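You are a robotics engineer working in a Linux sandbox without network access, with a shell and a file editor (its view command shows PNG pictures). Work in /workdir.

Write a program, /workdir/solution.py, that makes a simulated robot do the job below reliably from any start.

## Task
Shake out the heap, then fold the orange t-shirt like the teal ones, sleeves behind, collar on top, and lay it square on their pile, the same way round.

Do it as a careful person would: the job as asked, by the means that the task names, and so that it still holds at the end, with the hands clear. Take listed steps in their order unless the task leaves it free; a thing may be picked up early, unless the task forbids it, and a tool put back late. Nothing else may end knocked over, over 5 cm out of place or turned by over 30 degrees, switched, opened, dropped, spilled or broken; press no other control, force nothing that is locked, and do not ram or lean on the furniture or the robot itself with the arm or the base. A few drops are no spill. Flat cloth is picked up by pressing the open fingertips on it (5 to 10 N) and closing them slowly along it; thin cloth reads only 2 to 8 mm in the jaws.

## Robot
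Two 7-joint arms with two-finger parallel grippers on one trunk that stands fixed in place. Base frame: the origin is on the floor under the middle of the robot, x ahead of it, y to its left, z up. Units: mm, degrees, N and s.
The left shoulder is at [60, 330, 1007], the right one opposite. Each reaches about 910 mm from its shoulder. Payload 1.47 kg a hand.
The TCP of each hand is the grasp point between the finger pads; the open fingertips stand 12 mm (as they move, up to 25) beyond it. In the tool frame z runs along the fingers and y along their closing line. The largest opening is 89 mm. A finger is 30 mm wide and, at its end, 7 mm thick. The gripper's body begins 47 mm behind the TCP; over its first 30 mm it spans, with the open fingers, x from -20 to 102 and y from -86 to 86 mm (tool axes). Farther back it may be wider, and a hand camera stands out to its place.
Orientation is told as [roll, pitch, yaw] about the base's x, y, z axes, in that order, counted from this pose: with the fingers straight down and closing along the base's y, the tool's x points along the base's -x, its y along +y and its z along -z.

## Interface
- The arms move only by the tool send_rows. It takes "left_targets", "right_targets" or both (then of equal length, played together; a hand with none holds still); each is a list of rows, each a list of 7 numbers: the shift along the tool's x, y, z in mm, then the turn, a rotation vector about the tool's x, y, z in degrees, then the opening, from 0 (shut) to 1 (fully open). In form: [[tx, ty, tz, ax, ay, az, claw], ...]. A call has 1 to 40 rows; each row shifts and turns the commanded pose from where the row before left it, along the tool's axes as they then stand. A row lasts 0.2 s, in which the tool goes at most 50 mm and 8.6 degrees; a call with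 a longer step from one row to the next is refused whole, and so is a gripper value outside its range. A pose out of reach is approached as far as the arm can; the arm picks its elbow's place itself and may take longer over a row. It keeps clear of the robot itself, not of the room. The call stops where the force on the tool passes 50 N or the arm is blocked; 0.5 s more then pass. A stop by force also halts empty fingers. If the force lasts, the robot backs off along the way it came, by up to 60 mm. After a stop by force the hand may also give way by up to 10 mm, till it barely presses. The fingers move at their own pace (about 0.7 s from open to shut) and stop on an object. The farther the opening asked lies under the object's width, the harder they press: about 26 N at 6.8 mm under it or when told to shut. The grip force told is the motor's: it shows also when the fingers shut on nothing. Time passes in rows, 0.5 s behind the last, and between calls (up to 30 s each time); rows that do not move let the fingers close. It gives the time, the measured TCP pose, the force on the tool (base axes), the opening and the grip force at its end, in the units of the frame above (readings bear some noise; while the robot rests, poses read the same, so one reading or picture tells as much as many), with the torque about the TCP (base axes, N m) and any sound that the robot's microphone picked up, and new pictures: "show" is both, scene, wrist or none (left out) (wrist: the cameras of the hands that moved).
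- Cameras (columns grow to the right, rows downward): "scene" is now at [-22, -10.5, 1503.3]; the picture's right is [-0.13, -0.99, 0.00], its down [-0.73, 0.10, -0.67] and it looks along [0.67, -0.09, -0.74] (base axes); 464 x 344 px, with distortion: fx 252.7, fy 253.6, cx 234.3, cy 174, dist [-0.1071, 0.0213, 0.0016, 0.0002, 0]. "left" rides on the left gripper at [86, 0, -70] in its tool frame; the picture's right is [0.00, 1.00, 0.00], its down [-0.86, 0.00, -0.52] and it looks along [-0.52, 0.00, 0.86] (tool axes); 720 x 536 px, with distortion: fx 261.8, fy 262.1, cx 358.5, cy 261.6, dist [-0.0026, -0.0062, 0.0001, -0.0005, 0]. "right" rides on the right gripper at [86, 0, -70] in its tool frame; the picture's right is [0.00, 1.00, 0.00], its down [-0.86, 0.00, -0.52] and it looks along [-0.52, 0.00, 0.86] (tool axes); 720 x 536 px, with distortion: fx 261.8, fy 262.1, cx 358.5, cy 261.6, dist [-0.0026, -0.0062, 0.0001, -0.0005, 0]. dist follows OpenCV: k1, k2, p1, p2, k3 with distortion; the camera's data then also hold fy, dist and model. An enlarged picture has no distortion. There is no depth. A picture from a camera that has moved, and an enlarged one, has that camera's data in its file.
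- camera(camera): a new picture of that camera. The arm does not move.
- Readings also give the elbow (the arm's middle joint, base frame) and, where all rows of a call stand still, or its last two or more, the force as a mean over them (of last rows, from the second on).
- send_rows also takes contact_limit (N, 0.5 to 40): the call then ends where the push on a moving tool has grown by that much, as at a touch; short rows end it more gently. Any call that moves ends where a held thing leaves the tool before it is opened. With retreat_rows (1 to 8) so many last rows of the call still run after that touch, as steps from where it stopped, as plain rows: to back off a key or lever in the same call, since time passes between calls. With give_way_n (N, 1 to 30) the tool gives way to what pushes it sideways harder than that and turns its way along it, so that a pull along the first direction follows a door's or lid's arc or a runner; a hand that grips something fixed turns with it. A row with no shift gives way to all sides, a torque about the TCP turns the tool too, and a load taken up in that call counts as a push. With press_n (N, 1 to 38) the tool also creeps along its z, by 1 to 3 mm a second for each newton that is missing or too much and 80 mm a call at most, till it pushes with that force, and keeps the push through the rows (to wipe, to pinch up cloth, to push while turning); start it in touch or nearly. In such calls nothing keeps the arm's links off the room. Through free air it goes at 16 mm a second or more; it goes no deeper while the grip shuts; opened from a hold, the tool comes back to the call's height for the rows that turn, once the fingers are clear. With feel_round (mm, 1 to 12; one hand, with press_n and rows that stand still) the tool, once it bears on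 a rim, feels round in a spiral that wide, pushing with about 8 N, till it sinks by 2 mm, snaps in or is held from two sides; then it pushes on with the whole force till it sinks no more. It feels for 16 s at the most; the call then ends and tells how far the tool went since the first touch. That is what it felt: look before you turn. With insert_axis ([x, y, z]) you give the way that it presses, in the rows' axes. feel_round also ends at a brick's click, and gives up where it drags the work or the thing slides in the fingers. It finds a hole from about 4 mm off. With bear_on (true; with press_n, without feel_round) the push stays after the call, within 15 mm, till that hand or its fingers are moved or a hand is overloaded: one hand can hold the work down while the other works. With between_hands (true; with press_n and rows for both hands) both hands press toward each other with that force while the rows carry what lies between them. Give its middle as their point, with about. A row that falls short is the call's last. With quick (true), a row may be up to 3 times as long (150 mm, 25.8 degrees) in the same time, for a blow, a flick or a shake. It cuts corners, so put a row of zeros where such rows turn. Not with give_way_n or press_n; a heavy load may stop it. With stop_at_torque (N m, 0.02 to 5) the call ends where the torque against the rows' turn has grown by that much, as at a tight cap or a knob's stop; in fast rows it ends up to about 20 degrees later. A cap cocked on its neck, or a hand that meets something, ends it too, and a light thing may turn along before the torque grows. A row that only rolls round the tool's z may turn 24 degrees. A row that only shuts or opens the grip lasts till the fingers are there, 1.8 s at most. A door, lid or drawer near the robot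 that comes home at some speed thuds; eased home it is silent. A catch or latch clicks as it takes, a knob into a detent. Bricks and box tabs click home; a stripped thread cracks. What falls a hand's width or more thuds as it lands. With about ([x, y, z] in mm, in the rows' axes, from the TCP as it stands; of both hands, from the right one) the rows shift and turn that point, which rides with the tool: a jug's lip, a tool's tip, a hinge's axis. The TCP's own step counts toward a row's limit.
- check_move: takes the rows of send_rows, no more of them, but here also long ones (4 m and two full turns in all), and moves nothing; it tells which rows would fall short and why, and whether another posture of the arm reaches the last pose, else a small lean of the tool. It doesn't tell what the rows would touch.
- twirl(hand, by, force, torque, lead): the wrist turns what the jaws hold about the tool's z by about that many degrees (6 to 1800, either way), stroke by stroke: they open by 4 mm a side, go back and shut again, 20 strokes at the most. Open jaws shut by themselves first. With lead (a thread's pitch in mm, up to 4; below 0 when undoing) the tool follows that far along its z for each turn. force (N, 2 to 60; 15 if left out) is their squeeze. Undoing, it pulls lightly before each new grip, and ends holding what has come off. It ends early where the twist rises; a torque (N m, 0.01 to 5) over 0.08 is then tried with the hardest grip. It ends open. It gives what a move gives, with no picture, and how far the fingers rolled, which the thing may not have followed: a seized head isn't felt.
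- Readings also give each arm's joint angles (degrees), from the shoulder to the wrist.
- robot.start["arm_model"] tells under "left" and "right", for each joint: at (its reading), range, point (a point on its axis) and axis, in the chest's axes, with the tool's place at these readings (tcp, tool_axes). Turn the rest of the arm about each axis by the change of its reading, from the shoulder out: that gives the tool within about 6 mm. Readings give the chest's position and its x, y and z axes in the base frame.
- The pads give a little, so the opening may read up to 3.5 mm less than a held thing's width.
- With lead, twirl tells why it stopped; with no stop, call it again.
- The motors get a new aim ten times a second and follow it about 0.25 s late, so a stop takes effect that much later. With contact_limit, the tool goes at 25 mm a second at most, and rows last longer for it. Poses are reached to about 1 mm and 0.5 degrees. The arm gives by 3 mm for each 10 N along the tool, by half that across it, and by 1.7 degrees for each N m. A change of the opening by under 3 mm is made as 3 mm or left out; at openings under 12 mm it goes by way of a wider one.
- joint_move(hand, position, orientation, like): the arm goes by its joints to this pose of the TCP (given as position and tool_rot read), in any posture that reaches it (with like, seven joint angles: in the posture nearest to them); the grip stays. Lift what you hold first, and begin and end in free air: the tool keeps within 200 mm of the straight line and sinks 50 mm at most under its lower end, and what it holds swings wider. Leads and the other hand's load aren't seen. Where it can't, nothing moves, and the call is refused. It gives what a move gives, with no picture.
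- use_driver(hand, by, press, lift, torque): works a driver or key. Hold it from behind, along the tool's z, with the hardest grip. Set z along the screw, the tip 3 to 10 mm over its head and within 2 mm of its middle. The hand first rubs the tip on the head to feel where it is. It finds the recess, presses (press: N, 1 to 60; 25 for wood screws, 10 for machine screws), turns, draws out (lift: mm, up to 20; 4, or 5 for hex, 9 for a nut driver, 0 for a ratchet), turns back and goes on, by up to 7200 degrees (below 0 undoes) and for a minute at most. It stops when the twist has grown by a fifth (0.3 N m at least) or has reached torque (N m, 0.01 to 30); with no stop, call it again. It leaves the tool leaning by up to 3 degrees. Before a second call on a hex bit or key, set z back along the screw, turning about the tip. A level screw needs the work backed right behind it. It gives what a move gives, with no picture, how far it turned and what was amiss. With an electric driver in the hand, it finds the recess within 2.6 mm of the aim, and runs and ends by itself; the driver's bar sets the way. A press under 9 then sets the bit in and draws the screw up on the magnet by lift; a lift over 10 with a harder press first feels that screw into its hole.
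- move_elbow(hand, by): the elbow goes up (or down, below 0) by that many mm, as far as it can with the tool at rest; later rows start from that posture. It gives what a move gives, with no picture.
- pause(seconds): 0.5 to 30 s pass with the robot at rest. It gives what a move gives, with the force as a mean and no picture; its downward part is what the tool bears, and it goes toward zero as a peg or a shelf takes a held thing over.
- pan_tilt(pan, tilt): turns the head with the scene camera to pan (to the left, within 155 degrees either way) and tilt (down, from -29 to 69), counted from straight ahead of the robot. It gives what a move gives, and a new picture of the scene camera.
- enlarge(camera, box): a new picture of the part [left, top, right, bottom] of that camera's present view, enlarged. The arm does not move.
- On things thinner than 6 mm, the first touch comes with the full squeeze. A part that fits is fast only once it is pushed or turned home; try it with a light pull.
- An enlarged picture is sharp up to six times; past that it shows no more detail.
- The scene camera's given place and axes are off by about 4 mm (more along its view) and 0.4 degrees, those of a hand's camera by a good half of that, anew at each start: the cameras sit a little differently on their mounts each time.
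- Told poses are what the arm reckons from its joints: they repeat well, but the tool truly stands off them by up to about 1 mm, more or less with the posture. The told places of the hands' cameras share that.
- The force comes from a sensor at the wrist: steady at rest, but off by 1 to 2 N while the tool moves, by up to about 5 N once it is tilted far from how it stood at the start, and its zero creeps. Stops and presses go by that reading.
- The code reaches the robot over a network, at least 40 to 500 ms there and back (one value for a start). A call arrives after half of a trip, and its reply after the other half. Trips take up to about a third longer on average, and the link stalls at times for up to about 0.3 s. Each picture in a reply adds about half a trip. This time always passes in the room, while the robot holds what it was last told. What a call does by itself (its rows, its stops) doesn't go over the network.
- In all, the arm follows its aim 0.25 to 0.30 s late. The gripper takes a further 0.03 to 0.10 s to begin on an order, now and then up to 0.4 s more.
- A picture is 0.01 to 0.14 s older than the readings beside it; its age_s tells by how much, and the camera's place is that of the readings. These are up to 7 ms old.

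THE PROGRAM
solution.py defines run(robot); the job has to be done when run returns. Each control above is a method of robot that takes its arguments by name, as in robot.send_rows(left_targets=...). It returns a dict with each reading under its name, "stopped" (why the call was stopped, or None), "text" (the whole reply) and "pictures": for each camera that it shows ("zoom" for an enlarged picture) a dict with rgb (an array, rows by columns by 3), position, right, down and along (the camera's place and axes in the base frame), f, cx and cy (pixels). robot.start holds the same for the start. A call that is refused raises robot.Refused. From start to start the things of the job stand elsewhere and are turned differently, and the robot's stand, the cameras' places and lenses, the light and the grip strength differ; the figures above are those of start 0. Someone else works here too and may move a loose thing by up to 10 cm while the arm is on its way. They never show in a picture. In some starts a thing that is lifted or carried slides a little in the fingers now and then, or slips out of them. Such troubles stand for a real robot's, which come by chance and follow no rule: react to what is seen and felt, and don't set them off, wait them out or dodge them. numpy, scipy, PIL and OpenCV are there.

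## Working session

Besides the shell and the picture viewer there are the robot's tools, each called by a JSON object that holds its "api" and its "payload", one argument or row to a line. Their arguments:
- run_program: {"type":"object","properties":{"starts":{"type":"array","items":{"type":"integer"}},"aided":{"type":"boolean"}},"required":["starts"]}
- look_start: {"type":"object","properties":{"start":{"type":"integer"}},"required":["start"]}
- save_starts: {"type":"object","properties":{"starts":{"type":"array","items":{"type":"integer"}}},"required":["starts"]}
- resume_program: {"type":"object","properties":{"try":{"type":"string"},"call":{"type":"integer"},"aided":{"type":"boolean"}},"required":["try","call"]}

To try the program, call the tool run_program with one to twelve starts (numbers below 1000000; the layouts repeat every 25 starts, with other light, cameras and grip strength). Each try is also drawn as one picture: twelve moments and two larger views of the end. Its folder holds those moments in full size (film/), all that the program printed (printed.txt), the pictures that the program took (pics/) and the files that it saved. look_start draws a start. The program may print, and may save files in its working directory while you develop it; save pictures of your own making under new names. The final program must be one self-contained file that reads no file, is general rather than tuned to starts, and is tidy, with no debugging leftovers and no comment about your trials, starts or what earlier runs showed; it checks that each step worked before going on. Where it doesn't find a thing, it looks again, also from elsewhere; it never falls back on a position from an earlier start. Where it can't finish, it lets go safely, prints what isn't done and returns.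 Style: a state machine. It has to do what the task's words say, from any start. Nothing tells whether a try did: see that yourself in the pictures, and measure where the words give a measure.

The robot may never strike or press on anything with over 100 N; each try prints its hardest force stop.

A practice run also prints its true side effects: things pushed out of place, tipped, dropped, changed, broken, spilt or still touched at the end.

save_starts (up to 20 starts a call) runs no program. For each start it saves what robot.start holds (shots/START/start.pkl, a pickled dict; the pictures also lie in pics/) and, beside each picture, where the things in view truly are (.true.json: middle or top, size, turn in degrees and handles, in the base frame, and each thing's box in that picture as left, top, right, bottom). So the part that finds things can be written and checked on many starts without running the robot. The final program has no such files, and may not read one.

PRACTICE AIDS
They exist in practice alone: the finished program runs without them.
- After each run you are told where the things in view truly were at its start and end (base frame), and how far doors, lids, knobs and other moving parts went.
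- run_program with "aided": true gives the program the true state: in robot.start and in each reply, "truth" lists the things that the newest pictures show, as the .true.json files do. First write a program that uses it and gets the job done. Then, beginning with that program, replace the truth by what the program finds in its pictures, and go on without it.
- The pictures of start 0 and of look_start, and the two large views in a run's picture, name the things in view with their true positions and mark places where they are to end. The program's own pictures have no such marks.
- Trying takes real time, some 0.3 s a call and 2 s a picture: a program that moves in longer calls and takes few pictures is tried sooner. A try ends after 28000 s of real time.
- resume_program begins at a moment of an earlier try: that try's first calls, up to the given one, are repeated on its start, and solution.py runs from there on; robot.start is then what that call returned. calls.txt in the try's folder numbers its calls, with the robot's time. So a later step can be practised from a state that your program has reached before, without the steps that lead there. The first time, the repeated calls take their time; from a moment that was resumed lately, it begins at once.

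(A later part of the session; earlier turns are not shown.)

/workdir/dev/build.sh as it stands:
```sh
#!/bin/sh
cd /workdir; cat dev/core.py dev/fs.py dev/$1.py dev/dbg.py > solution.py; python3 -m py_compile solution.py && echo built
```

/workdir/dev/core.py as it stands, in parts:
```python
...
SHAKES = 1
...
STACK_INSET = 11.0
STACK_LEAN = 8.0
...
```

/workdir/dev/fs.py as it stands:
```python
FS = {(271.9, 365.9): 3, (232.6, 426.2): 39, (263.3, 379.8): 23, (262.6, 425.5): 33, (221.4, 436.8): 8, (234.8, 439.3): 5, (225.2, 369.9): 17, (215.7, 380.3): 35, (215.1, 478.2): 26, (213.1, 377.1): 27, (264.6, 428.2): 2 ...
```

```bash
cd /workdir/dev; sed -n 720,1123p core.py
```

```text
        spin = wrapped(bearing(inward) + 90, -60, 180)
        choices = {wrapped(spin + flip + off): abs(off) + flip / 3 for flip in (0, 180) for off in range(-40, 41, 10)}
        grips = {hand: self.clear_grip(hand, corner, self.surface(corner), choices, 0.35, self.lean_past(hand, corner, other))
                 for hand, corner, other in (('left', left, right), ('right', right, left))}
        self.take(grips, drift=15 * inward)
        tries, self.shakes = self.hem_guess.tries - 1, 0
        spins = {hand: 90 * np.sign(wrapped(p[5] + 90 - bearing(left - right))) for hand, p in grips.items()}
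        half, hanging = self.lift_and_shake(spins)
        if abs(2 * half - HEM_GRIP) > 35 or hanging.depth < HANG_LENGTH - 45:
            print('spread: the shirt does not hang from both hem corners')
            self.draw_out(half, spins, hanging)
            self.fresh_side = 0
        elif hanging.print_seen:
            self.hem_guess = HemGuess(self.turn(half), unit(90), max(tries, 1))
        else:
            self.draw_out(half, spins, Hanging(HANG_LENGTH, 0, False), np.clip(HEM_X, self.edge + 6, self.edge + 20), HEM_SWEEP)
            self.hem_guess, self.fresh_side = HemGuess(np.array([self.edge, self.lane]), unit(0), tries), 0
            self.smooth = True
        return self.look

    def tuck(self):
        """Peels one side up along its fold line and lays it back on top of the hanging sleeve."""
        front, side, shirt = self.front, self.side, self.view.shirt
        out = side * across(front.along)
        far, near = ('left', 'right')[::side]
        low_line, high_line = side * (self.pile.width / 2 - np.array(FOLD_INSETS[self.tucks[-side] > 0]))
        hem, shoulder = (np.median(end) for end in front.ends(shirt, low_line - side * np.arange(15.0)))
        low_end, high_end = front.at(hem + 23, low_line), front.at(shoulder - 20, high_line)
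        low_end += front.along * max(0, self.edge + 20 - low_end[0])
        spin = bearing(front.along)
        self.take({far: touching(far, high_end + 3 * out, self.table, spin, TUCK_CLAW),
                   near: touching(near, low_end + 3 * out, self.table, spin, TUCK_CLAW, NEAR_LEAN * front.along)},
                  drift=-7 * out)
        held = self.arms.poses()
        self.tucks[side] += 1
        self.smooth, self.hem_guess = False, None
        self.arms.move(*({hand: shifted(p, front.along * pull * (0.15 if hand == far else -0.85) - out * inward, up)
                          for hand, p in held.items()} | {'step': step}
                         for inward, up, pull, step in TUCK_PATH))
        self.arms.release(TUCK_SWEEP * out)
        self.smooth, self.mishaps = True, 0
        return self.look

    def nudge(self):
        """Slides a pile that lies beyond the right arm's reach a little nearer, pushing on its left side."""
        frame, length, width = self.pile
        out, travel = across(frame.along), self.nudge_needed()
        beside = pose(frame.at(0.3 * length, width / 2 + 40), self.table + 7, spin=bearing(out))
        self.nudged += travel
        self.arms.move({'left': shifted(beside, up=140)}, {'left': shifted(beside, up=55)})
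        self.arms.move({'left': beside, 'step': 5}, {'left': shifted(beside, -(25 + travel) * out), 'step': 5},
                       contact_limit=12)
        pushed = self.arms.poses()['left']
        self.arms.move({'left': shifted(pushed, 20 * out, 5), 'step': 15}, {'left': shifted(pushed, 20 * out, 140)})
        return self.sight_pile

    def stack(self):
        """Lifts the strip at the line that halves it and lays the hanging packet on the pile."""
        front, shirt, left = self.front, self.view.shirt, across(self.front.along)
        fold = front.ends(shirt, np.arange(-70.0, 71, 2))[1].max() - self.pile.length - STACK_EXTRA - 4
        edges = [np.median(edge) for edge in front.sides(shirt, fold + np.arange(-5.0, 25))]
        self.take({hand: touching(hand, front.at(fold, edges[side > 0] - STACK_INSET * side), self.table,
                                  bearing(side * left), STACK_CLAW, -STACK_LEAN * side * left)
                   for hand, side in SIDE.items()}, drift=7 * front.along, hover=90, press=STACK_PRESS)
        held = self.arms.poses()
        self.smooth = False
        self.missing = 'the shirt is not folded on the pile'
        self.arms.move(*({hand: shifted(p, front.along * ahead + left * SIDE[hand] * STACK_PULL / 2, up,
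                                        -left * SIDE[hand] * (STACK_ROLL - STACK_LEAN) * min(up / 140, 1))
                          for hand, p in held.items()} | {'step': 30}
                         for ahead, up in ((10, 35), (60, 140), (100, 240), (60, self.pile_top - self.table + 280))))
        self.lay_on_pile()
        return self.inspect

    def inspect(self):
        """Measures the packet against the pile; one that is not neat is folded anew."""
        frame, length, width = self.pile
        self.arms.park(self.table + PARK_HEIGHT, ['right'])
        us, edges = np.arange(-0.4 * length, 0.33 * length, 4), []
        for side in (1, -1):        # each side from straight above it
            self.view = view = View(self.closeup(frame.at(0, side * width / 2)), self.pile_top + 12, gap=35)
            edges.append(side * frame.sides(view.shirt, us)[side > 0] - width / 2)
        near, far = frame.ends(view.shirt, np.arange(-0.37 * width, 0.37 * width, 4))
        beyond = np.r_[edges[0], edges[1], -near - length / 2, far.max() - length / 2]
        uncovered = opened(view.teal, 3) & (ndimage.distance_transform_edt(~view.shirt) > MOST_SHORTFALL + 10)
        front = find_front(view, frame.along, width)
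        if not front or front.along @ frame.along < np.cos(np.radians(10)):
            self.missing = 'the shirt on the pile is not smooth, with its collar in the middle'
        elif uncovered.sum() > 300:
            self.missing = 'the shirt does not cover the pile'
        elif beyond.max() > MOST_OVERHANG or beyond.min() < -MOST_SHORTFALL:
            self.missing = 'the shirt is not square on the pile (%.0f mm off)' % abs(beyond).max()
        else:
            print('The shirt lies folded on the pile, within %.0f mm of its edges.' % abs(beyond).max())
            return self.finish
        print('inspect: %s' % self.missing)
        return self.fetch if self.tries['inspect'] < MOST_TRIES['inspect'] else self.give_up

    def fetch(self):
        """Lifts the shirt with one hand where two cannot get on with it, as from the pile."""
        middle = points(self.view.shirt).mean(0)
        self.view = View(self.closeup(middle), self.surface(middle) + 10)
        inside = np.minimum(ndimage.distance_transform_edt(self.view.shirt), 30) * self.pinchable()
        if inside.max() < 5:
            raise Trouble('the shirt cannot be reached')
        places = points(inside == inside.max())
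        place = places[places[:, 0].argmax()]
        hand = 'left' if place[1] > 0 else 'right'
        self.arms.park(self.table + PARK_HEIGHT)
        self.take({hand: self.end_grip(hand, place, 20)}, hover=90)
        self.smooth, self.mishaps, self.shakes = False, 0, 0
        self.missing = 'the shirt is not folded on the pile'
        self.arms.move({hand: shifted(self.arms.poses()[hand], up=250), 'step': 30})
        return self.recover

    def recover(self):
        """Puts down what is still held: straight away, or drawn out on the table if it is high up."""
        arms = self.arms
        poses = arms.poses()
        if any(poses[hand][2] - p[2] > 200 for hand, p in arms.pinched.items()):
            arms.pinched = {hand: arms.pinched[hand] for hand in arms.holding}
            self.withdraw([hand for hand in SIDE if hand not in arms.holding])
            if arms.holding:
                self.draw_aslant()
            self.fresh_side = self.hem_guess = None
        elif arms.pinched:
            arms.move({hand: shifted(poses[hand], up=min(0, max(p[2], self.surface(poses[hand][:2])) + 12 - poses[hand][2]))
                       for hand, p in arms.pinched.items()} | {'step': 25})
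        if arms.pinched:
            arms.release(-8 * unit(0), claw=0.45)
        self.withdraw(SIDE)
        return self.look

    def give_up(self):
        """Lets go and reports what is left undone."""
        print('Not done: %s.' % self.missing)
        self.arms.holding.clear()
        try:
            self.arms.move({hand: shifted(p, up=2, claw=0.6) for hand, p in self.arms.poses(self.arms.aim).items()})
            self.finish()
        except (Trouble, self.robot.Refused) as trouble:
            print('The hands could not be drawn back: %s' % trouble)

    def finish(self):
        self.arms.move({hand: shifted(p, up=max(0, self.table + 160 - p[2]))
                        for hand, p in self.arms.poses(self.arms.aim).items()})

    # -- seeing

    def pictures_from(self, xy, height):
        """A wide and an enlarged picture from the left hand."""
        wide = self.arms.move({'left': pose(xy, self.table + height, (18, 0), claw=1)}, show='wrist')['left']
        return [wide, self.robot.enlarge(camera='left', box=[130, 0, 590, 342])['pictures']['zoom']]

    def overview(self, aside=0):
        return self.pictures_from((610, 50 + aside), 410)

    def closeup(self, xy):
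        return self.pictures_from(np.clip(xy - (40, 0), (450, 0), (720, 500)), 290)

    def feel_table(self, view):
        """Measures the table's height by touching a bare spot."""
        spots = points(eroded(view.wood, 50))
        if not len(spots):
            raise Trouble('no bare spot of the table is in view')
        above = pose(spots[np.linalg.norm(spots - (540, 160), axis=1).argmin()], self.table + 32, claw=0.35)
        self.arms.move({'left': shifted(above, up=140)}, {'left': shifted(above, up=30)}, {'left': above, 'step': 12})
        self.arms.press({'left': above}, PRESS)
        self.table = self.arms.tip('left')[2] - 3
        self.arms.move({'left': shifted(above, up=140)})

    def map_obstacles(self):
        """Finds what stands on the table, and a free lane between it and the pile."""
        view = self.view
        x, y = np.indices(EXTENT) + CORNER[:, None, None]
        own_hand = (x < self.edge + 200) & (y < -290)
        standing = opened(view.grey & ~view.shirt & (x > self.edge + 40) & ~own_hand, 8)
        taken = points((standing | opened(view.teal, 5)) & (x < self.edge + 470))[:, 1]
        self.lane = min(max(LANE, taken[taken < 0].max(initial=-300) + 190), taken[taken > 0].min(initial=300) - 190)
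        self.obstacles = ~eroded(~standing, 16)

    def pinchable(self):
        """The part of the table within reach and clear of what stands on it."""
        allowed = eroded(~self.obstacles, 20)
        allowed[:int(self.edge) + 8 - CORNER[0]] = allowed[FARTHEST_PINCH - CORNER[0]:] = False
        return allowed

    def surface(self, xy):
        """Height of what lies under a place: the pile or the table."""
        frame, length, width = self.pile
        offset = xy - frame.origin
        on_pile = abs(offset @ frame.along) < length / 2 + 15 and abs(offset @ across(frame.along)) < width / 2 + 15
        return self.pile_top if on_pile else self.table

    def headroom(self, p):
        """How far the hand's knuckles and camera stay above what lies under them."""
        return min(z - (self.table + 85 if values_at(self.obstacles, [(x, y)])[0] else self.surface(np.array([x, y])))
                   for x, y, z in p[:3] + HAND_BODY @ axes(p).T)

    def clear_grip(self, hand, xy, z, spins, claw, lean=(0, 0)):
        """The most upright touching pose that is in reach and has headroom; `spins` maps spins to their cost."""
        def cost(p):
            faults = max(0, 15 - self.headroom(p)) + max(0, arm_span(hand, p) - ARM_LENGTH)
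            return spins[p[5]] + np.hypot(*p[3:5]) + 8 * faults

        best = min((touching(hand, xy, z, spin, claw, lean) for spin in spins if abs(spin) < 135), key=cost)
        if self.headroom(best) < 0:
            raise Trouble('there is no room for the %s hand' % hand)
        return best

    def end_grip(self, hand, xy, thickness, lean=(0, 0)):
        spins = {-SIDE[hand] * off: off for off in (0, 30, 60, 90)}
        return self.clear_grip(hand, xy, self.surface(xy) + thickness, spins, 0.42, lean)

    @staticmethod
    def lean_past(hand, place, other):
        """The nearer of two hands in line leans its wrist back, away from the other arm."""
        if other[0] - place[0] <= IN_LINE:
            return 0, 0
        ahead, aside = place - SHOULDER[hand][:2]
        room = np.clip((ahead - np.sqrt(max(CRAMPED ** 2 - aside ** 2, 0))) / HAND_LENGTH, 0, 1)
        return min(np.interp(abs(other[1] - place[1]), (100, ABREAST), (NEAR_LEAN, 0)), np.degrees(np.arcsin(room))), 0

    def lies_ready(self):
        """Whether the shirt lies at full length and width, in the lane, collar away from the robot."""
        front = self.front
        hem = np.median(front.ends(self.view.shirt, np.arange(-60.0, 61, 5))[0])
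        low, high = front.sides(self.view.shirt, np.arange(hem + 40, -40, 10))
        halves = [self.pile.width / 2 if self.tucks[side] else BODY_WIDTH / 2 for side in (-1, 1)]
        return (abs(hem + PRINT_TO_HEM) < 35 and np.median(high - low) > sum(halves) - 22 and abs(bearing(front.along)) < 10
                and abs(front.origin[1] - self.lane) < 50 and abs(front.origin[0] - PRINT_TO_HEM - self.edge) < 45)

    def choose_fold(self):
        edges = self.front.sides(self.view.shirt, np.arange(20 - PRINT_TO_HEM, PRINT_TO_COLLAR, 4))
        for self.side, edge in zip((-1, 1), edges):
            if (edge * self.side).max() > self.pile.width / 2 + 16 and self.tucks[self.side] < 2:
                return self.tuck
        return self.nudge if self.nudge_needed() > 6 else self.stack

    def nudge_needed(self):
        """How far the pile's side should be pushed to bring its collar end within the right arm's reach."""
        frame, length, width = self.pile
        room = frame.sample(self.view.wood, 0.3 * length + np.arange(-20.0, 21), width / 2 + np.arange(60.0, 110))
        lacking = length / 2 - STACK_SHORT - self.farthest_over_pile(width / 2 - 24, self.pile_top + length)
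        return min(0.8 * lacking, MOST_NUDGE - self.nudged) if room.mean() > 0.5 else 0

    def still_there(self, picture, xy):
        """Whether a hand's camera sees the cloth round xy as the last look did."""
        view = View([picture], self.view.z)
        around = xy + np.mgrid[-45:46:3, -45:46:3].reshape(2, -1).T
        known = values_at((view.orange | view.wood) & (view.rgb.max(2) < 250), around) > 0.9
        changed = abs(values_at(view.orange, around) - values_at(self.view.orange, around)) > 0.5
        return known.mean() < 0.25 or changed[known].mean() < 0.25

    # -- handling

    def take(self, grips, drift=None, hover=65, press=PRESS):
        """Hovers over the grips, makes sure the cloth has not been moved, and pinches it."""
        above = {hand: shifted(p, up=hover) for hand, p in grips.items()}
        legs = [above]
        if len(grips) == 2:
            gap = grips['left'][:2] - grips['right'][:2]
            near = 'left' if gap[0] < 0 else 'right'
            if abs(gap[0]) > abs(gap[1]):
                legs.insert(0, above | {near: shifted(above[near], (100, 190 * SIDE[near]), 50, -above[near][3:5])})
            elif gap[1] < 240:
                legs.insert(0, {hand: shifted(p, (0, 60 * SIDE[hand]), 30) for hand, p in above.items()})
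        pictures = self.arms.move(*legs, show='wrist')
        if not all(self.still_there(pictures[hand], p[:2]) for hand, p in grips.items()):
            raise Trouble('the shirt has been moved')
        self.arms.pinch(grips, {hand: 7 * SIDE[hand] * -across(unit(p[5])) if drift is None else drift
                                for hand, p in grips.items()}, press)

    def take_ends(self, ends):
        """Pinches two ends; if they lie too close for that, the first is drawn aside before the second."""
        grips = {hand: self.end_grip(hand, end, 0, self.lean_past(hand, end, ends[OTHER[hand]]))
                 for hand, end in ends.items()}
        gap = ends['left'] - ends['right']
        if abs(gap[0]) > IN_LINE or gap[1] > ABREAST:
            self.take(grips, hover=130)
            return
        first, second = ('right', 'left') if ends['left'][1] > 0 else ('left', 'right')
        side = SIDE[first]
        self.arms.move({second: pose((540, side * min(side * ends[first][1] - 300, -210)), self.table + 200, claw=0.42)})
        self.take({first: grips[first]}, hover=130)
        held = self.arms.poses()[first]
        way = unit(side * np.clip(abs(bearing(ends[first] - ends[second])), 70, 110))
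        place = np.maximum(ends[second] + 215 * way, (self.edge + 50, -np.inf))
        height = max(held[2], self.surface(place)) + 28
        self.arms.move({first: pose(held, height, held[3:5], held[5])}, {first: pose(place, height)})
        self.take({second: grips[second]}, hover=130)

    def lift_and_shake(self, spins):
        """Lifts the shirt clear, draws it taut and shakes it. Returns half the hands' gap and the sight."""
        arms = self.arms
        held = arms.poses()
        start, gap = (held['left'][:2] + held['right'][:2]) / 2, held['left'][:2] - held['right'][:2]
        centre, z = np.array([HANG_X, 0]), self.table + HANG_HEIGHT
        half, angle = max(0.45 * np.linalg.norm(gap), 105), wrapped(bearing(gap), -90)
        legs = [{hand: shifted(p, up=40) for hand, p in held.items()}]
        for share, lower in ((0.2, 230), (0.6, 90), (1, 0)):
            middle, reach = start + share * (centre - start), half * unit(angle + share * (90 - angle))
            legs.append({hand: in_reach(hand, pose(middle + SIDE[hand] * reach, z - lower, (1 - share) * p[3:5],
                                                   p[5] + share * (spins[hand] - p[5])), limit=ARM_LENGTH - 18)
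                         for hand, p in held.items()})
        arms.move(*legs)
        self.fresh_side, self.hem_guess = None, None
        arms.move({hand: shifted(p, (0, SIDE[hand] * (285 - half))) for hand, p in arms.poses().items()} | {'step': 5},
                  contact_limit=TAUT)
        half = arms.half_gap() - 1.5 * TAUT
        top = abreast(centre, half, z + 80, spins)
        bottom = {hand: shifted(p, up=-100) for hand, p in top.items()}
        arms.move(top)
        pictures = arms.move(*(leg | {'step': 140} for leg in (bottom, bottom) + SHAKES * (top, top, bottom, bottom)),
                             quick=True, show='scene')
        return half, find_hanging(pictures['scene'], self.table, np.r_[centre, z - 20])

    def draw_out(self, half, spins, hanging, x_end=None, sweep=8):
        """Lowers the hanging shirt while drawing it toward the robot, and lets go at x_end, clear of the pile."""
        depth, y = np.clip(hanging.depth, 220, HANG_LENGTH), self.lane - np.clip(hanging.middle, -50, 50)
        x_end = x_end or np.clip(FAR_END - depth, self.edge + 30, self.edge + 70)
        frame, length, width = self.pile
        nearby = points(self.obstacles[:int(x_end) + 130 - CORNER[0], :-CORNER[1]])[:, 1]
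        left = min(y + half, frame.at(np.array([-length, length]) / 2, -width / 2)[:, 1].min() - 40)
        right = max(left - 2 * half, RIGHT_LIMIT, nearby.max(initial=-np.inf) + 45)
        y_end, half_end = (left + right) / 2, (left - right) / 2
        last = abreast(np.array([x_end, y_end]), half_end, self.table + 30, spins, lean=(HEM_LEAN, 0))
        for p in last.values():
            p[2] = self.table + 5 + clearance(p, 0.3)
        first = np.array([min(x_end + depth + 15, 895), y, self.table + depth + 15, half])
        legs = []
        for share in (0, 0, 1 / 3, 2 / 3, 1):
            x, y, z, half = first + share * (np.array([x_end + 35, y_end, last['left'][2] + 22, half_end]) - first)
            legs.append(abreast(np.array([x, y]), half, z, spins, lean=(HEM_LEAN * share, 0)) | {'step': 38 if share else 48})
        self.arms.move(*legs, last | {'step': 20})
        self.arms.release(-sweep * unit(0))
        self.mishaps = 0

    def draw_aslant(self):
        """Draws out a shirt that hangs in no known way; from one hand it goes across the lane."""
        arms = self.arms
        half = min(arms.half_gap(), 200) * (len(arms.holding) - 1)
        aslant = sum(SIDE[hand] for hand in arms.holding)
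        way = ((HANG_X, 0, 510), (FAR_END + 50, -70, 490), (self.edge + 90, 170, 125), (self.edge + 70, 180, 15))
        arms.move({hand: shifted(p, up=max(0, self.table + 400 - p[2])) for hand, p in arms.poses(arms.holding).items()},
                  *({hand: pose((x, self.lane + aslant * y + SIDE[hand] * half), self.table + up) for hand in arms.holding}
                    | {'step': 38} for x, y, up in way))

    def withdraw(self, hands):
        """Opens and raises empty hands, then parks them."""
        raised = {hand: shifted(p, up=max(0, self.surface(p[:2]) + 95 - p[2]), claw=0.4)
                  for hand, p in self.arms.poses(hands).items()}
        if raised:
            self.arms.move(raised, {hand: shifted(p, (0, 50 * SIDE[hand]), 20) for hand, p in raised.items()})
            self.arms.park(self.table + PARK_HEIGHT, hands)

    def turn(self, half):
        """Lays the hem down a quarter turn round, for the hands to swap corners. Returns its middle."""
        x = self.edge + 45 + half
        spins = dict.fromkeys(SIDE, 90)
        legs = [abreast(np.array([x, self.lane + y]), half, self.table + up, spins, angle, lean)
                for y, up, angle, lean in ((40, 445, 50, (0, 0)), (110, 430, 20, (15, 0)), (120, 220, 0, (18, 0)),
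                                           (-15, 45, 0, (20, 0)), (-45, 30, 0, (20, 0)))]
        for p in legs[-1].values():
            p[2] = self.table + 5 + clearance(p, 0.3)
        self.arms.move(*legs[:3], legs[3] | {'step': 35}, legs[4] | {'step': 18})
        self.arms.release(HEM_SWEEP * unit(-90))
        self.mishaps = 0
        return np.array([x, self.lane - 65])

    def farthest_over_pile(self, half, z):
        """The farthest u over the pile to which the right hand can carry the packet."""
        us = np.arange(-200.0, 201)
        offsets = np.c_[self.pile.frame.at(us, -half), np.full(len(us), z)] - SHOULDER['right']
        return us[np.linalg.norm(offsets, axis=1) < FULL_REACH].max(initial=us[0])

    def over_pile(self, half, u, z, roll):
        """Poses that hold the packet's fold across the pile at u."""
        frame = self.pile.frame
        u = min(u, self.farthest_over_pile(half, z))
        ahead, left = np.r_[frame.along, 0], np.r_[across(frame.along), 0]
        along = Rotation.from_rotvec(-LAY_LEAN * left, degrees=True).apply((0, 0, -1))
        return {hand: pointing(hand, np.r_[frame.at(u, side * half), z],
                               *Rotation.from_rotvec(-side * roll * ahead, degrees=True).apply([along, side * left]))
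                for hand, side in SIDE.items()}

    def lay_on_pile(self):
        """Touches the collar down at the pile's collar end and draws the fold back to its other end."""
        arms, half, length = self.arms, self.arms.half_gap(), self.pile.length
        top = self.pile_top + length + STACK_EXTRA - STACK_BITE - 10
        first, last = min(length / 2 - STACK_SHORT, self.farthest_over_pile(half, top)), STACK_BITE - length / 2
        ready = self.over_pile(half, first - 10, top + 32, STACK_ROLL)
        arms.move(self.over_pile(half, -length / 2, top + 55, STACK_ROLL) | {'step': 30},
                  ready | {'step': 22}, ready | {'rows': 4})
        arms.move(self.over_pile(half, first, top + 32, STACK_ROLL) | {'rows': 2},
                  *(self.over_pile(half, first + share * (last - first), top + share * (self.pile_top + 26 - top),
                                   STACK_ROLL + (STACK_LEAN - STACK_ROLL) * share ** 2) | {'step': step}
                    for share, step in ((0, 48), (0.2, 25), (0.5, 22), (0.85, 20))),
                  self.over_pile(half, last, self.pile_top + 17, STACK_LEAN) | {'step': 10})
        arms.release(-45 * self.pile.frame.along, claw=0.35, sink=SINK)


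def run(robot):
    Job(robot).run()
```

```bash
cd /workdir/dev; cat dbg.py; cat mock2.py; cat show.py; cat ed.py
```

```text
# ---- dev wrapper
import builtins, pickle, time, sys
_log = open('log.txt', 'w'); _t0 = time.time(); D = dict(T=None, P=None, n=0, clock=0)
def print(*a):
    _log.write(' '.join(map(str, a)) + '\n'); _log.flush()
def _note(l):
    for t in l.get('truth', []) or []:
        if 'orange' in t['name']: D['T'] = t; D['fresh'] = True
        if 'teal' in t['name'] and t['centre'][2] > 765: D['P'] = t
        if 'basket' in t['name']:
            if 'B' in D and np.hypot(*np.subtract(t['centre'], D['B'])[:2]) > 4: print('BASKET', D['B'], t['centre'])
            if 'B' not in D or np.hypot(*np.subtract(t['centre'], D['B'])[:2]) > 4: D['B'] = t['centre']
def _keep(tag, pics):
    D['n'] += 1; pickle.dump(dict(pictures=pics, T=D['T'], P=D['P']), open('%02d_%s.pkl' % (D['n'], tag), 'wb'))
class Proxy:
    def __init__(s, r): s.r = r; s.start = r.start; s.Refused = r.Refused; _note(r.start); s.k = 0
    def __getattr__(s, name):
        def call(**k):
            fs = []; f = sys._getframe(1)
            while f and len(fs) < 4: fs.append(f.f_code.co_name); f = f.f_back
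            if name == 'send_rows' and D.get('trace') and fs[1] == 'tuck' and len(k['left_targets']) > 12:
                n = len(k['left_targets']); cuts = [0] + list(range(8, n, 2)) + [n]
                for a, b in zip(cuts, cuts[1:]):
                    l = s.r.send_rows(left_targets=k['left_targets'][a:b], right_targets=k['right_targets'][a:b], show='scene'); _note(l)
                    h = min(SIDE, key=lambda h: l[h + '_position'][0]); print('TRACE', h, np.int_(l[h + '_position'] + 25 * (Rotation.from_euler('xyz', l[h + '_tool_rot'], degrees=True).as_matrix() @ [0, 0, -1.])).tolist(), np.int_(D['T']['own_corners']).tolist())
                return l
            if name == 'send_rows' and D.get('slips'):
                for sl in D['slips']:
                    where, hands, share = sl[:3]; rows = k.get(hands[0] + '_targets')
                    if '<'.join(fs).startswith('move<' + where) and rows and rows[0][6] == 0 and len(rows) > 4 and (len(sl) < 4 or sl[3] in k):
                        D['slips'].remove(sl); n = int(len(rows) * share); print('INJECT', sl)
                        for h in SIDE:
                            if h + '_targets' in k: k[h + '_targets'] = k[h + '_targets'][:n] + [[0] * 6 + [c if h in hands else 0] for c in (.35, .35, .35, .35, 0, 0, 0, 0)]
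                        break
            D['fresh'] = False; l = getattr(s.r, name)(**k); _note(l); s.k += 1; D['clock'] = l.get('clock', D['clock'])
            if name in ('enlarge', 'camera'): return l
            print('#%d %s t=%.1f w=%.0f' % (s.k, '<'.join(x for x in fs if x not in ('move', 'run', 'inner')), l['clock'], time.time() - _t0), ' | '.join(
                '%s %s op%.1f F%s e%.0f' % (h[0], np.int_(np.round(l[h + '_position'] + 25 * (Rotation.from_euler('xyz', l[h + '_tool_rot'], degrees=True).as_matrix() @ [0, 0, -1.]))).tolist(), l[h + '_opening'], l[h + '_ft_force'], l[h + '_elbow'][1]) + ' q%s' % np.int_(l[h + '_joint angles']).tolist() for h in SIDE))
            extra = [t for t in l['text'].split('\n') if t and not any(t.startswith(x) for x in ('clock', 'left_', 'right_', 'chest', 'head', 'left joints', 'right joints', 'stops so'))]
            extra = [t for t in extra if 'as much as was asked' not in t]
            if extra: print('  !!', extra)
            if D['fresh'] and 'own_corners' in D['T']: print('     T', np.int_(D['T']['own_corners']).tolist(), D['T']['neck'], D['T']['lies_open'], D['T']['top_z'])
            return l
        return call
def _wrap(name, fmt=lambda r: r):
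    f = globals()[name]
    def inner(*a, **k):
        r = f(*a, **k); print('  ', name, fmt(r)); return r
    globals()[name] = inner
np.set_printoptions(precision=2, suppress=True, legacy='1.25' if np.__version__ >= '2' else False)
for _n in ('surface_height', 'find_pile', 'find_hem', 'find_front', 'find_ends', 'find_hanging'): _wrap(_n)
def _final(tag):
    fr = Frame(np.array(D['P']['centre'][:2]), unit(D['P']['yaw'] + 90)); T = D['T']
    uv = lambda q: (int((np.array(q[:2]) - fr.origin) @ fr.along), int((np.array(q[:2]) - fr.origin) @ across(fr.along)))
    cs = sorted(map(uv, T['corners'])); cs = sorted(cs[:2], key=lambda q: q[1]) + sorted(cs[2:], key=lambda q: q[1])
    print(tag, *cs, 'w', cs[1][1] - cs[0][1], cs[3][1] - cs[2][1], 'neck', uv(T['neck']), 'own', *map(uv, T['own_corners']), 'top', T['top_z'], 'size', T.get('size'))
class DevJob(Job):
    last = 'survey'
    def pictures_from(s, xy, height):
        p = Job.pictures_from(s, xy, height); who = sys._getframe(2).f_code.co_name
        _keep({'look': s.last, 'inspect': 'final'}.get(who, who), dict(left=p[0], zoom=p[1]))
        if who == 'inspect' and xy[1] < s.pile.frame.origin[1]:
            c = project(s.robot.start['pictures']['scene'], np.array([[[*s.pile.frame.origin, 790.]]])); u, v = int(c[0][0, 0]), int(c[1][0, 0])
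            _keep('oblique', dict(zoom=s.robot.enlarge(camera='scene', box=[u - 60, v - 45, u + 60, v + 45])['pictures']['zoom'])); _final('FINAL')
            if D.get('fail_first') and s.tries['inspect'] == 1: globals()['MOST_OVERHANG'] = -50
            elif D.get('fail_first'): globals()['MOST_OVERHANG'] = 15
        if who == 'sight_pile' and D['P']: print('PILE', D['P']['centre'], D['P']['yaw'])
        return p
    def lay_on_pile(s):
        l = s.robot.camera(camera='scene'); c = project(l['pictures']['scene'], ((s.arms.tip('left') + s.arms.tip('right')) / 2 - (0, 0, 120))[None, None]); u, v = int(c[0][0, 0]), int(c[1][0, 0])
        _keep('carry', dict(zoom=s.robot.enlarge(camera='scene', box=[u - 70, v - 52, u + 70, v + 52])['pictures']['zoom'])); print('   CARRY', D['T'] and D['T']['own_corners'])
        return Job.lay_on_pile(s)
    def nudge_needed(s):
        r = Job.nudge_needed(s); fr, l, w = s.pile; print('NEED %.0f lacking %.0f' % (r, l / 2 - STACK_SHORT - s.farthest_over_pile(w / 2 - 24, s.pile_top + l))); return r
    def map_obstacles(s): Job.map_obstacles(s); print('   edge', s.edge, 'lane', s.lane, 'table', s.table, 'pile_top', s.pile_top, 'obst', points(s.obstacles).min(0, initial=999)[0], points(s.obstacles).max(0, initial=-999)[1], s.mishaps, s.hem_guess)
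    def still_there(s, picture, xy):
        view = View([picture], s.view.z); around = xy + np.mgrid[-45:46:3, -45:46:3].reshape(2, -1).T
        known = values_at((view.orange | view.wood) & (view.rgb.max(2) < 250), around) > 0.9; changed = abs(values_at(view.orange, around) - values_at(s.view.orange, around)) > 0.5
        print('   still', xy, round(known.mean(), 2), round(changed[known].mean(), 2) if known.any() else None)
        return Job.still_there(s, picture, xy) or D.get('trust')
    def choose_fold(s):
        if not s.tucks[1] + s.tucks[-1]: print('OFF %.0f' % ((points(s.view.print).mean(0) - s.front.origin) @ across(s.front.along)))
        lo, hi = s.front.sides(s.view.shirt, np.arange(-240., 150, 30)); print('   strip', np.int_(lo).tolist(), np.int_(hi).tolist()); return Job.choose_fold(s)
def _state(name):
    def inner(s):
        print('==', name, 'table', s.table)
        if name != 'look': s.last = name
        if D['clock'] > D['limit'] and name not in ('inspect', 'stack'): print('dev time limit'); return None
        return getattr(Job, name)(s)
    inner.__name__ = name; setattr(DevJob, name, inner)
for _n in [n for n in MOST_TRIES.keys() | {'look', 'inspect'} if hasattr(Job, n)]: _state(_n)
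def run(robot):
    k = FS.get((round(robot.start['pictures']['scene']['f'], 1), round(robot.start['left_position'][0], 1))); D['limit'] = LIMIT
    V = VARS.get(k, VARS.get('all', {})); print(k, {a: b for a, b in V.items() if a != 'TUCK_PATH'}); D.update({a: b for a, b in V.items() if a.islower()}); globals().update({a: b for a, b in V.items() if not a.islower()})
    D.setdefault('trust', TRUST)
    DevJob(Proxy(robot)).run()
"""Dry run of core.py with canned looks."""
import sys,pickle,json; sys.path.insert(0,'/workdir/dev')
from mock import Mock
from show import load
exec(open('/workdir/dev/core.py').read()); np.set_printoptions(precision=1,suppress=True)
def mk(start,looks,pile=(640,355,5),seen=(0,),**consts):
    globals().update(consts)
    m=Mock(start,looks); it=iter(looks); sn=iter(seen)
    globals()['find_hanging']=lambda *a: Hanging(410 if sys._getframe(2).f_code.co_name=='spread' else 300,0,bool(next(sn,0))); globals()['SLEEVE_GRIP']=100
    class J(Job):
        def survey(s):
            s.arms.park(955); s.pictures_from((610,50),410,1); s.pictures_from((600,330),290,1)
            s.table=740; s.pile_top=781; s.view=View([m.start['pictures']['left']],743); s.edge=447; s.map_obstacles(); s.bare=s.view.wood&False; s.feel_table(s.view); s.table=740
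            s.pile=Pile(Frame(np.array(pile[:2],float),unit(pile[2])),213,178); return s.shake_out
        def pictures_from(s,xy,h,skip=0):
            m.cur=m.start['pictures']|{'zoom':0}; Job.pictures_from(s,xy,h)
            if skip: return
            p=pickle.load(open('/workdir/runs/'+next(it),'rb'))['pictures']; print('  t',round(m.t),'calls',m.calls); return [p['left'],p['zoom']]
        def still_there(s,*a): return True
        def clear_grip(s,*a):
            p=Job.clear_grip(s,*a); print('   grip',a[0],p,round(s.headroom(p))); return p
    for n in MOST_TRIES.keys()-{'survey','relay'}|{'inspect'}:
        def f(s,n=n): print('==',n); return getattr(Job,n)(s)
        f.__name__=n; setattr(J,n,f)
    try: J(m).run(); print('end',round(m.t))
    except StopIteration: print('out of pictures')
if __name__=='__main__':
    R='016_start47/'; import glob,os; F=[R+os.path.basename(f) for f in sorted(glob.glob('/workdir/runs/'+R+'*.pkl'))]; print(F)
    mk(47,[F[2],F[3],F[4],F[5],F[5],F[1],F[5],F[7],F[7],F[7],F[2]],pile=(666,352,10),seen=(0,0))
    R='016_start38/'; F=[R+os.path.basename(f) for f in sorted(glob.glob('/workdir/runs/'+R+'*.pkl'))]; print(F)
    mk(38,[F[2],F[3],F[4],F[5],F[6],F[8],F[8],F[8],F[2]],pile=(633,355,0),seen=(0,0,1))
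import sys,glob,json,pickle; sys.path.insert(0,'/workdir/dev')
from cam import *
def load(path):
    p={k:(np.array(v) if isinstance(v,list) else v) for k,v in json.load(open(path[:-4]+'.json')).items()}
    p['rgb']=cv2.imread(path)[...,::-1].copy(); return p
def mont(ims,cols,h=None,name='/tmp/m.png'):
    h=h or max(i.shape[0] for i in ims)
    ims=[cv2.resize(i,(int(i.shape[1]*h/i.shape[0]),h),interpolation=cv2.INTER_AREA if h<i.shape[0] else cv2.INTER_CUBIC) for i in ims]
    rows=[np.hstack(ims[i:i+cols]) for i in range(0,len(ims),cols)]
    w=max(r.shape[1] for r in rows)
    save(name,np.vstack([np.pad(r,((0,0),(0,w-r.shape[1]),(0,0))) for r in rows]))
def top(path,z=743,box=(400,950,-350,350),s=1.0):
    p=load(path) if isinstance(path,str) else path
    return grid(ortho(p,z,*box,s),*box,s)
def tag(im,t):
    im=im.copy(); cv2.putText(im,str(t),(5,im.shape[0]-8),0,0.6,(255,255,0),2); return im
def pk(path):
    d=pickle.load(open(path,'rb')); p=d['pictures']; return p.get('zoom') or p.get('left'), d.get('T')
def toppk(path,box=(400,950,-300,300),s=1.0,z=743):
    p,T=pk(path); im=ortho(p,z,*box,s)
    if T:
        for q,c in zip(T['own_corners']+[T['neck']],[(0,255,0)]*2+[(0,255,255)]*2+[(255,0,255)]):
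            cv2.circle(im,(int((box[3]-q[1])/s),int((box[1]-q[0])/s)),3,c,-1)
    for x in range(-(-box[0]//100)*100,box[1],100): cv2.putText(im,'-%d'%x,(0,int((box[1]-x)/s)+4),0,0.4,(255,255,255))
    for y in range(-(-box[2]//100)*100,box[3],100): cv2.putText(im,'|%d'%y,(int((box[3]-y)/s)-1,10),0,0.4,(255,255,255))
    return tag(im,path.split('/')[-2][4:]+' '+path.split('/')[-1][:-4]+(' %.2f'%T['lies_open'] if T else ''))
def stages(run,starts,tags,h=300):
    ims=[]
    for s in starts:
        fs=sorted(glob.glob(f'/workdir/runs/{run}_start{s}/*.pkl')); fs=[f for f in fs if any(f[:-4].endswith(t) for t in tags)]
        row=[toppk(f,(450,850,180,520),1.0,800) if 'final' in f else toppk(f,(410,910,-230,230)) for f in fs]
        ims.append(np.hstack([cv2.resize(i,(int(i.shape[1]*h/i.shape[0]),h),interpolation=cv2.INTER_AREA) for i in row]))
    mont(ims,1,h)
def finals(run,starts,h=250,cols=9,extra=('carry','oblique')):
    ims=[]
    for s in starts:
        f=sorted(glob.glob(f'/workdir/runs/{run}_start{s}/*_final.pkl'))
        if not f: continue
        d=pickle.load(open(f[-1],'rb')); P=d['P']; box=(470,820,195,515); im=toppk(f[-1],box,1.0,797)
        if P:
            a=np.radians(P['yaw']+90); u=np.array([np.cos(a),np.sin(a)]); v=np.array([-u[1],u[0]])
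            c=[np.array(P['centre'][:2])+i*114.5*u+j*94.5*v for i,j in ((1,1),(1,-1),(-1,-1),(-1,1))]
            cv2.polylines(im,[np.int32([(box[3]-q[1],box[1]-q[0]) for q in c])],True,(0,255,255),1)
        ims.append(im)
        for t in extra:
            g=sorted(glob.glob(f'/workdir/runs/{run}_start{s}/*_{t}.pkl'))
            if g: r=pk(g[-1])[0]['rgb']; w=r.shape[1]; ims.append(np.ascontiguousarray(r[:,w//7:w-w//7]))
    mont(ims,cols,h)
def brief(run,starts):
    for s in starts:
        out=[]; n=0
        for l in open(f'/workdir/runs/{run}_start{s}/log.txt'):
            l=l.strip()
            if l.startswith('=='):
                if l.split()[1]!='look': out.append(l.split()[1])
            elif l.startswith('!!'):
                n+=1
                l=l[3:].replace('hand out of reach, approached as far as the arm can: ','').replace('the arm would meet the other arm','MEET')
                if n<4: out.append(l[:110])
            elif l[0] not in '#T' and not l.startswith(('find_','still','strip','surface','edge','hardest','CARRY')) or l.startswith('The'): out.append('<'+l[:230]+'>')
        if n>3: out.append('(%d !!)'%n)
        print(' '.join(out))
def seq(run,s,first=0,last=99,cols=6,h=270,box=(380,930,-330,330)):
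    fs=[f for f in sorted(glob.glob(f'/workdir/runs/{run}_start{s}/*.pkl')) if not any(t in f for t in ('carry','second','oblique','survey','sight'))]
    return [toppk(f,box) for f in fs if first<=int(f.split('/')[-1].split('_')[0])<=last]
class Ed:
    def __init__(s,f='/workdir/dev/core.py'): s.f=f; s.s=open(f).read()
    def rep(s,a,b,n=1):
        assert s.s.count(a)==n,(a,s.s.count(a)); s.s=s.s.replace(a,b)
    def between(s,a,b,new):
        i=s.s.index(a); j=s.s.index(b,i); s.s=s.s[:i]+new+s.s[j:]
    def save(s): open(s.f,'w').write(s.s)
```

```bash
cd /workdir/dev; cat > v19.py <<'E'
LIMIT = 420; TRUST = False
_a = dict(); _b = dict(STACK_INSET=26., STACK_LEAN=11.); _c = dict(SHAKES=3); _d = dict(_b, SHAKES=3)
VARS = {26: _a, 27: _a, 25: _a, 28: _b, 29: _b, 30: _b, 31: _c, 34: _c, 32: _c, 36: _d, 38: _d, 33: _d, 'all': {}}
E
cp core.py core_019.py; ./build.sh v19
```

```text
built
```

{"api": "run_program", "payload": {
  "starts": [26,27,25,28,29,30,31,34,32,36,38,33],
  "aided": true
}}

```text
start 26: the program ran to its end; ended at 441 s after 177 calls; force stops 0; side effects: none; picture: runs/019_start26/film.png
truly, at the start (base frame, mm): orange t-shirt middle [635.0, -59.0, 772.0], its own corners (two of the hem, then the upper outer ends) [[714.0, -55.0, 741.0], [642.0, -64.0, 741.0], [586.0, 39.0, 741.0], [690.0, -136.0, 741.0]], the middle of its top edge [551.0, -37.0, 745.0], 20% lying open; folded teal t-shirt middle [612.0, 356.0, 771.0], turned -86.0 degrees; folded teal t-shirt middle [626.0, 351.0, 750.0], turned -89.0 degrees; washing basket middle [871.0, -318.0, 780.0], turned 176.0 degrees
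truly, at the end (base frame, mm): orange t-shirt middle [509.0, -19.0, 752.0], its own corners (two of the hem, then the upper outer ends) [[486.0, 165.0, 755.0], [639.0, 114.0, 742.0], [510.0, 57.0, 758.0], [598.0, -124.0, 742.0]], the middle of its top edge [500.0, -183.0, 749.0], 39% lying open; folded teal t-shirt middle [612.0, 356.0, 771.0], turned -86.0 degrees; folded teal t-shirt middle [626.0, 351.0, 750.0], turned -89.0 degrees; washing basket middle [870.0, -318.0, 780.0], turned 176.0 degrees

start 27: the program ran to its end; ended at 433 s after 175 calls; force stops 0; side effects: none; picture: runs/019_start27/film.png
truly, at the start (base frame, mm): orange t-shirt middle [635.0, -59.0, 772.0], its own corners (two of the hem, then the upper outer ends) [[714.0, -54.0, 741.0], [642.0, -63.0, 741.0], [586.0, 39.0, 741.0], [690.0, -136.0, 741.0]], the middle of its top edge [551.0, -37.0, 745.0], 20% lying open
truly, at the end (base frame, mm): orange t-shirt middle [685.0, 36.0, 750.0], its own corners (two of the hem, then the upper outer ends) [[491.0, -74.0, 761.0], [498.0, 65.0, 750.0], [803.0, 162.0, 743.0], [791.0, -102.0, 741.0]], the middle of its top edge [865.0, 7.0, 742.0], 66% lying open; folded teal t-shirt middle [643.0, 313.0, 771.0], turned -84.0 degrees; folded teal t-shirt middle [657.0, 319.0, 750.0], turned -83.0 degrees

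start 25: the program ran to its end; ended at 427 s after 175 calls; force stops 0; side effects: none; picture: runs/019_start25/film.png
truly, at the start (base frame, mm): orange t-shirt middle [641.0, -41.0, 772.0], its own corners (two of the hem, then the upper outer ends) [[562.0, -45.0, 741.0], [634.0, -36.0, 741.0], [690.0, -139.0, 741.0], [586.0, 36.0, 741.0]], the middle of its top edge [725.0, -63.0, 745.0], 21% lying open; folded teal t-shirt middle [623.0, 356.0, 771.0], turned -92.0 degrees; folded teal t-shirt middle [633.0, 346.0, 750.0], turned -95.0 degrees
truly, at the end (base frame, mm): orange t-shirt middle [534.0, -4.0, 747.0], its own corners (two of the hem, then the upper outer ends) [[653.0, -48.0, 751.0], [457.0, -250.0, 746.0], [713.0, -108.0, 749.0], [461.0, 225.0, 762.0]], the middle of its top edge [606.0, 128.0, 743.0], 55% lying open; folded teal t-shirt middle [621.0, 355.0, 771.0], turned -92.0 degrees; folded teal t-shirt middle [631.0, 344.0, 750.0], turned -95.0 degrees; washing basket middle [828.0, -339.0, 780.0], turned -168.0 degrees

start 28: the program ran to its end; ended at 238 s after 101 calls; force stops 0; side effects: none; picture: runs/019_start28/film.png
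truly, at the start (base frame, mm): orange t-shirt middle [635.0, -59.0, 772.0], its own corners (two of the hem, then the upper outer ends) [[714.0, -54.0, 741.0], [642.0, -63.0, 741.0], [586.0, 39.0, 741.0], [690.0, -136.0, 741.0]], the middle of its top edge [551.0, -37.0, 745.0], 20% lying open; folded teal t-shirt middle [619.0, 355.0, 771.0], turned -89.0 degrees; folded teal t-shirt middle [630.0, 347.0, 750.0], turned -92.0 degrees
truly, at the end (base frame, mm): orange t-shirt middle [606.0, 357.0, 798.0], its own corners (two of the hem, then the upper outer ends) [[697.0, 414.0, 790.0], [673.0, 334.0, 788.0], [639.0, 348.0, 794.0], [647.0, 372.0, 804.0]], the middle of its top edge [718.0, 355.0, 783.0], 28% lying open; folded teal t-shirt middle [619.0, 355.0, 771.0], turned -89.0 degrees; washing basket middle [828.0, -338.0, 780.0], turned 179.0 degrees; folded teal t-shirt middle [630.0, 347.0, 750.0], turned -92.0 degrees

start 29: the program ran to its end; ended at 420 s after 174 calls; force stops 0; side effects: none; picture: runs/019_start29/film.png
truly, at the start (base frame, mm): orange t-shirt middle [635.0, -59.0, 772.0], its own corners (two of the hem, then the upper outer ends) [[714.0, -55.0, 741.0], [642.0, -64.0, 741.0], [586.0, 39.0, 741.0], [690.0, -136.0, 741.0]], the middle of its top edge [551.0, -37.0, 745.0], 20% lying open
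truly, at the end (base frame, mm): orange t-shirt middle [566.0, 14.0, 750.0], its own corners (two of the hem, then the upper outer ends) [[773.0, 144.0, 752.0], [748.0, -167.0, 745.0], [461.0, -193.0, 751.0], [476.0, 191.0, 763.0]], the middle of its top edge [540.0, 48.0, 764.0], 66% lying open; folded teal t-shirt middle [639.0, 345.0, 771.0], turned -92.0 degrees; folded teal t-shirt middle [651.0, 342.0, 750.0], turned -92.0 degrees; washing basket middle [834.0, -362.0, 780.0], turned -177.0 degrees

start 30: the program ran to its end; ended at 469 s after 200 calls; force stops 0; side effects: none; picture: runs/019_start30/film.png
truly, at the start (base frame, mm): orange t-shirt middle [641.0, -41.0, 772.0], its own corners (two of the hem, then the upper outer ends) [[562.0, -45.0, 741.0], [634.0, -36.0, 741.0], [690.0, -139.0, 741.0], [586.0, 36.0, 741.0]], the middle of its top edge [725.0, -63.0, 745.0], 21% lying open; folded teal t-shirt middle [635.0, 356.0, 771.0], turned -88.0 degrees; folded teal t-shirt middle [646.0, 348.0, 750.0], turned -91.0 degrees
truly, at the end (base frame, mm): orange t-shirt middle [619.0, 354.0, 799.0], its own corners (two of the hem, then the upper outer ends) [[685.0, 389.0, 786.0], [650.0, 350.0, 789.0], [663.0, 335.0, 792.0], [675.0, 363.0, 801.0]], the middle of its top edge [735.0, 357.0, 789.0], 28% lying open; folded teal t-shirt middle [635.0, 356.0, 771.0], turned -88.0 degrees; folded teal t-shirt middle [646.0, 348.0, 750.0], turned -91.0 degrees; washing basket middle [850.0, -337.0, 780.0], turned -175.0 degrees

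start 31: the program ran to its end; ended at 278 s after 114 calls; force stops 0; side effects: none; picture: runs/019_start31/film.png
truly, at the start (base frame, mm): orange t-shirt middle [635.0, -59.0, 772.0], its own corners (two of the hem, then the upper outer ends) [[714.0, -54.0, 741.0], [642.0, -63.0, 741.0], [586.0, 39.0, 741.0], [690.0, -136.0, 741.0]], the middle of its top edge [551.0, -37.0, 745.0], 20% lying open; folded teal t-shirt middle [639.0, 356.0, 771.0], turned -92.0 degrees; folded teal t-shirt middle [649.0, 345.0, 750.0], turned -95.0 degrees
truly, at the end (base frame, mm): orange t-shirt middle [627.0, 355.0, 797.0], its own corners (two of the hem, then the upper outer ends) [[727.0, 384.0, 790.0], [692.0, 299.0, 792.0], [652.0, 330.0, 798.0], [668.0, 364.0, 786.0]], the middle of its top edge [740.0, 352.0, 783.0], 28% lying open; folded teal t-shirt middle [637.0, 351.0, 771.0], turned -96.0 degrees; folded teal t-shirt middle [649.0, 344.0, 750.0], turned -95.0 degrees; washing basket middle [878.0, -361.0, 780.0], turned -176.0 degrees

start 34: the program ran to its end; ended at 447 s after 194 calls; force stops 0; side effects: none; picture: runs/019_start34/film.png
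truly, at the start (base frame, mm): orange t-shirt middle [635.0, -59.0, 772.0], its own corners (two of the hem, then the upper outer ends) [[714.0, -54.0, 741.0], [642.0, -63.0, 741.0], [586.0, 39.0, 741.0], [690.0, -136.0, 741.0]], the middle of its top edge [551.0, -37.0, 745.0], 20% lying open; folded teal t-shirt middle [633.0, 357.0, 771.0], turned -92.0 degrees; folded teal t-shirt middle [643.0, 347.0, 750.0], turned -94.0 degrees
truly, at the end (base frame, mm): orange t-shirt middle [640.0, 14.0, 751.0], its own corners (two of the hem, then the upper outer ends) [[493.0, -77.0, 769.0], [478.0, 59.0, 746.0], [769.0, 62.0, 771.0], [684.0, -90.0, 741.0]], the middle of its top edge [824.0, 0.0, 751.0], 58% lying open; folded teal t-shirt middle [633.0, 357.0, 771.0], turned -92.0 degrees; folded teal t-shirt middle [643.0, 347.0, 750.0], turned -94.0 degrees

start 32: the program ran to its end; ended at 424 s after 162 calls; force stops 0; side effects: none; picture: runs/019_start32/film.png
truly, at the start (base frame, mm): orange t-shirt middle [641.0, -41.0, 772.0], its own corners (two of the hem, then the upper outer ends) [[562.0, -45.0, 741.0], [634.0, -36.0, 741.0], [690.0, -139.0, 741.0], [586.0, 36.0, 741.0]], the middle of its top edge [725.0, -63.0, 745.0], 21% lying open; folded teal t-shirt middle [633.0, 353.0, 771.0], turned -91.0 degrees; folded teal t-shirt middle [643.0, 344.0, 750.0], turned -94.0 degrees
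truly, at the end (base frame, mm): orange t-shirt middle [643.0, 22.0, 745.0], its own corners (two of the hem, then the upper outer ends) [[494.0, -161.0, 755.0], [741.0, -210.0, 742.0], [855.0, 51.0, 741.0], [468.0, 140.0, 759.0]], the middle of its top edge [677.0, 207.0, 742.0], 86% lying open; washing basket middle [825.0, -326.0, 780.0], turned -158.0 degrees

start 36: the program ran to its end; ended at 430 s after 171 calls; force stops 0; side effects: none; picture: runs/019_start36/film.png
truly, at the start (base frame, mm): orange t-shirt middle [635.0, -59.0, 772.0], its own corners (two of the hem, then the upper outer ends) [[714.0, -55.0, 741.0], [642.0, -64.0, 741.0], [586.0, 39.0, 741.0], [690.0, -136.0, 741.0]], the middle of its top edge [551.0, -37.0, 745.0], 20% lying open
truly, at the end (base frame, mm): orange t-shirt middle [562.0, 12.0, 746.0], its own corners (two of the hem, then the upper outer ends) [[437.0, 208.0, 744.0], [712.0, 193.0, 742.0], [718.0, -137.0, 748.0], [619.0, -31.0, 761.0]], the middle of its top edge [470.0, -166.0, 742.0], 66% lying open; folded teal t-shirt middle [643.0, 344.0, 771.0], turned -94.0 degrees; folded teal t-shirt middle [655.0, 339.0, 750.0], turned -94.0 degrees

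start 38: the program ran to its end; ended at 422 s after 180 calls; force stops 0; side effects: none; picture: runs/019_start38/film.png
truly, at the start (base frame, mm): orange t-shirt middle [635.0, -59.0, 772.0], its own corners (two of the hem, then the upper outer ends) [[714.0, -54.0, 741.0], [642.0, -63.0, 741.0], [586.0, 39.0, 741.0], [690.0, -136.0, 741.0]], the middle of its top edge [551.0, -37.0, 745.0], 20% lying open
truly, at the end (base frame, mm): orange t-shirt middle [570.0, 14.0, 749.0], its own corners (two of the hem, then the upper outer ends) [[708.0, -79.0, 742.0], [578.0, -213.0, 746.0], [688.0, 10.0, 757.0], [558.0, 183.0, 741.0]], the middle of its top edge [578.0, 191.0, 756.0], 52% lying open; folded teal t-shirt middle [650.0, 333.0, 771.0], turned -94.0 degrees; folded teal t-shirt middle [662.0, 328.0, 750.0], turned -94.0 degrees; washing basket middle [878.0, -358.0, 780.0], turned 176.0 degrees

start 33: the program ran to its end; ended at 422 s after 162 calls; force stops 0; side effects: none; picture: runs/019_start33/film.png
truly, at the start (base frame, mm): orange t-shirt middle [641.0, -41.0, 772.0], its own corners (two of the hem, then the upper outer ends) [[562.0, -45.0, 741.0], [634.0, -36.0, 741.0], [690.0, -139.0, 741.0], [586.0, 36.0, 741.0]], the middle of its top edge [725.0, -63.0, 745.0], 21% lying open; folded teal t-shirt middle [605.0, 353.0, 771.0], turned -97.0 degrees; folded teal t-shirt middle [614.0, 338.0, 750.0], turned -100.0 degrees
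truly, at the end (base frame, mm): orange t-shirt middle [544.0, 45.0, 751.0], its own corners (two of the hem, then the upper outer ends) [[608.0, -134.0, 752.0], [592.0, -124.0, 750.0], [509.0, -64.0, 762.0], [673.0, 219.0, 744.0]], the middle of its top edge [576.0, 167.0, 749.0], 40% lying open; folded teal t-shirt middle [605.0, 353.0, 771.0], turned -97.0 degrees; folded teal t-shirt middle [614.0, 338.0, 750.0], turned -100.0 degrees
```

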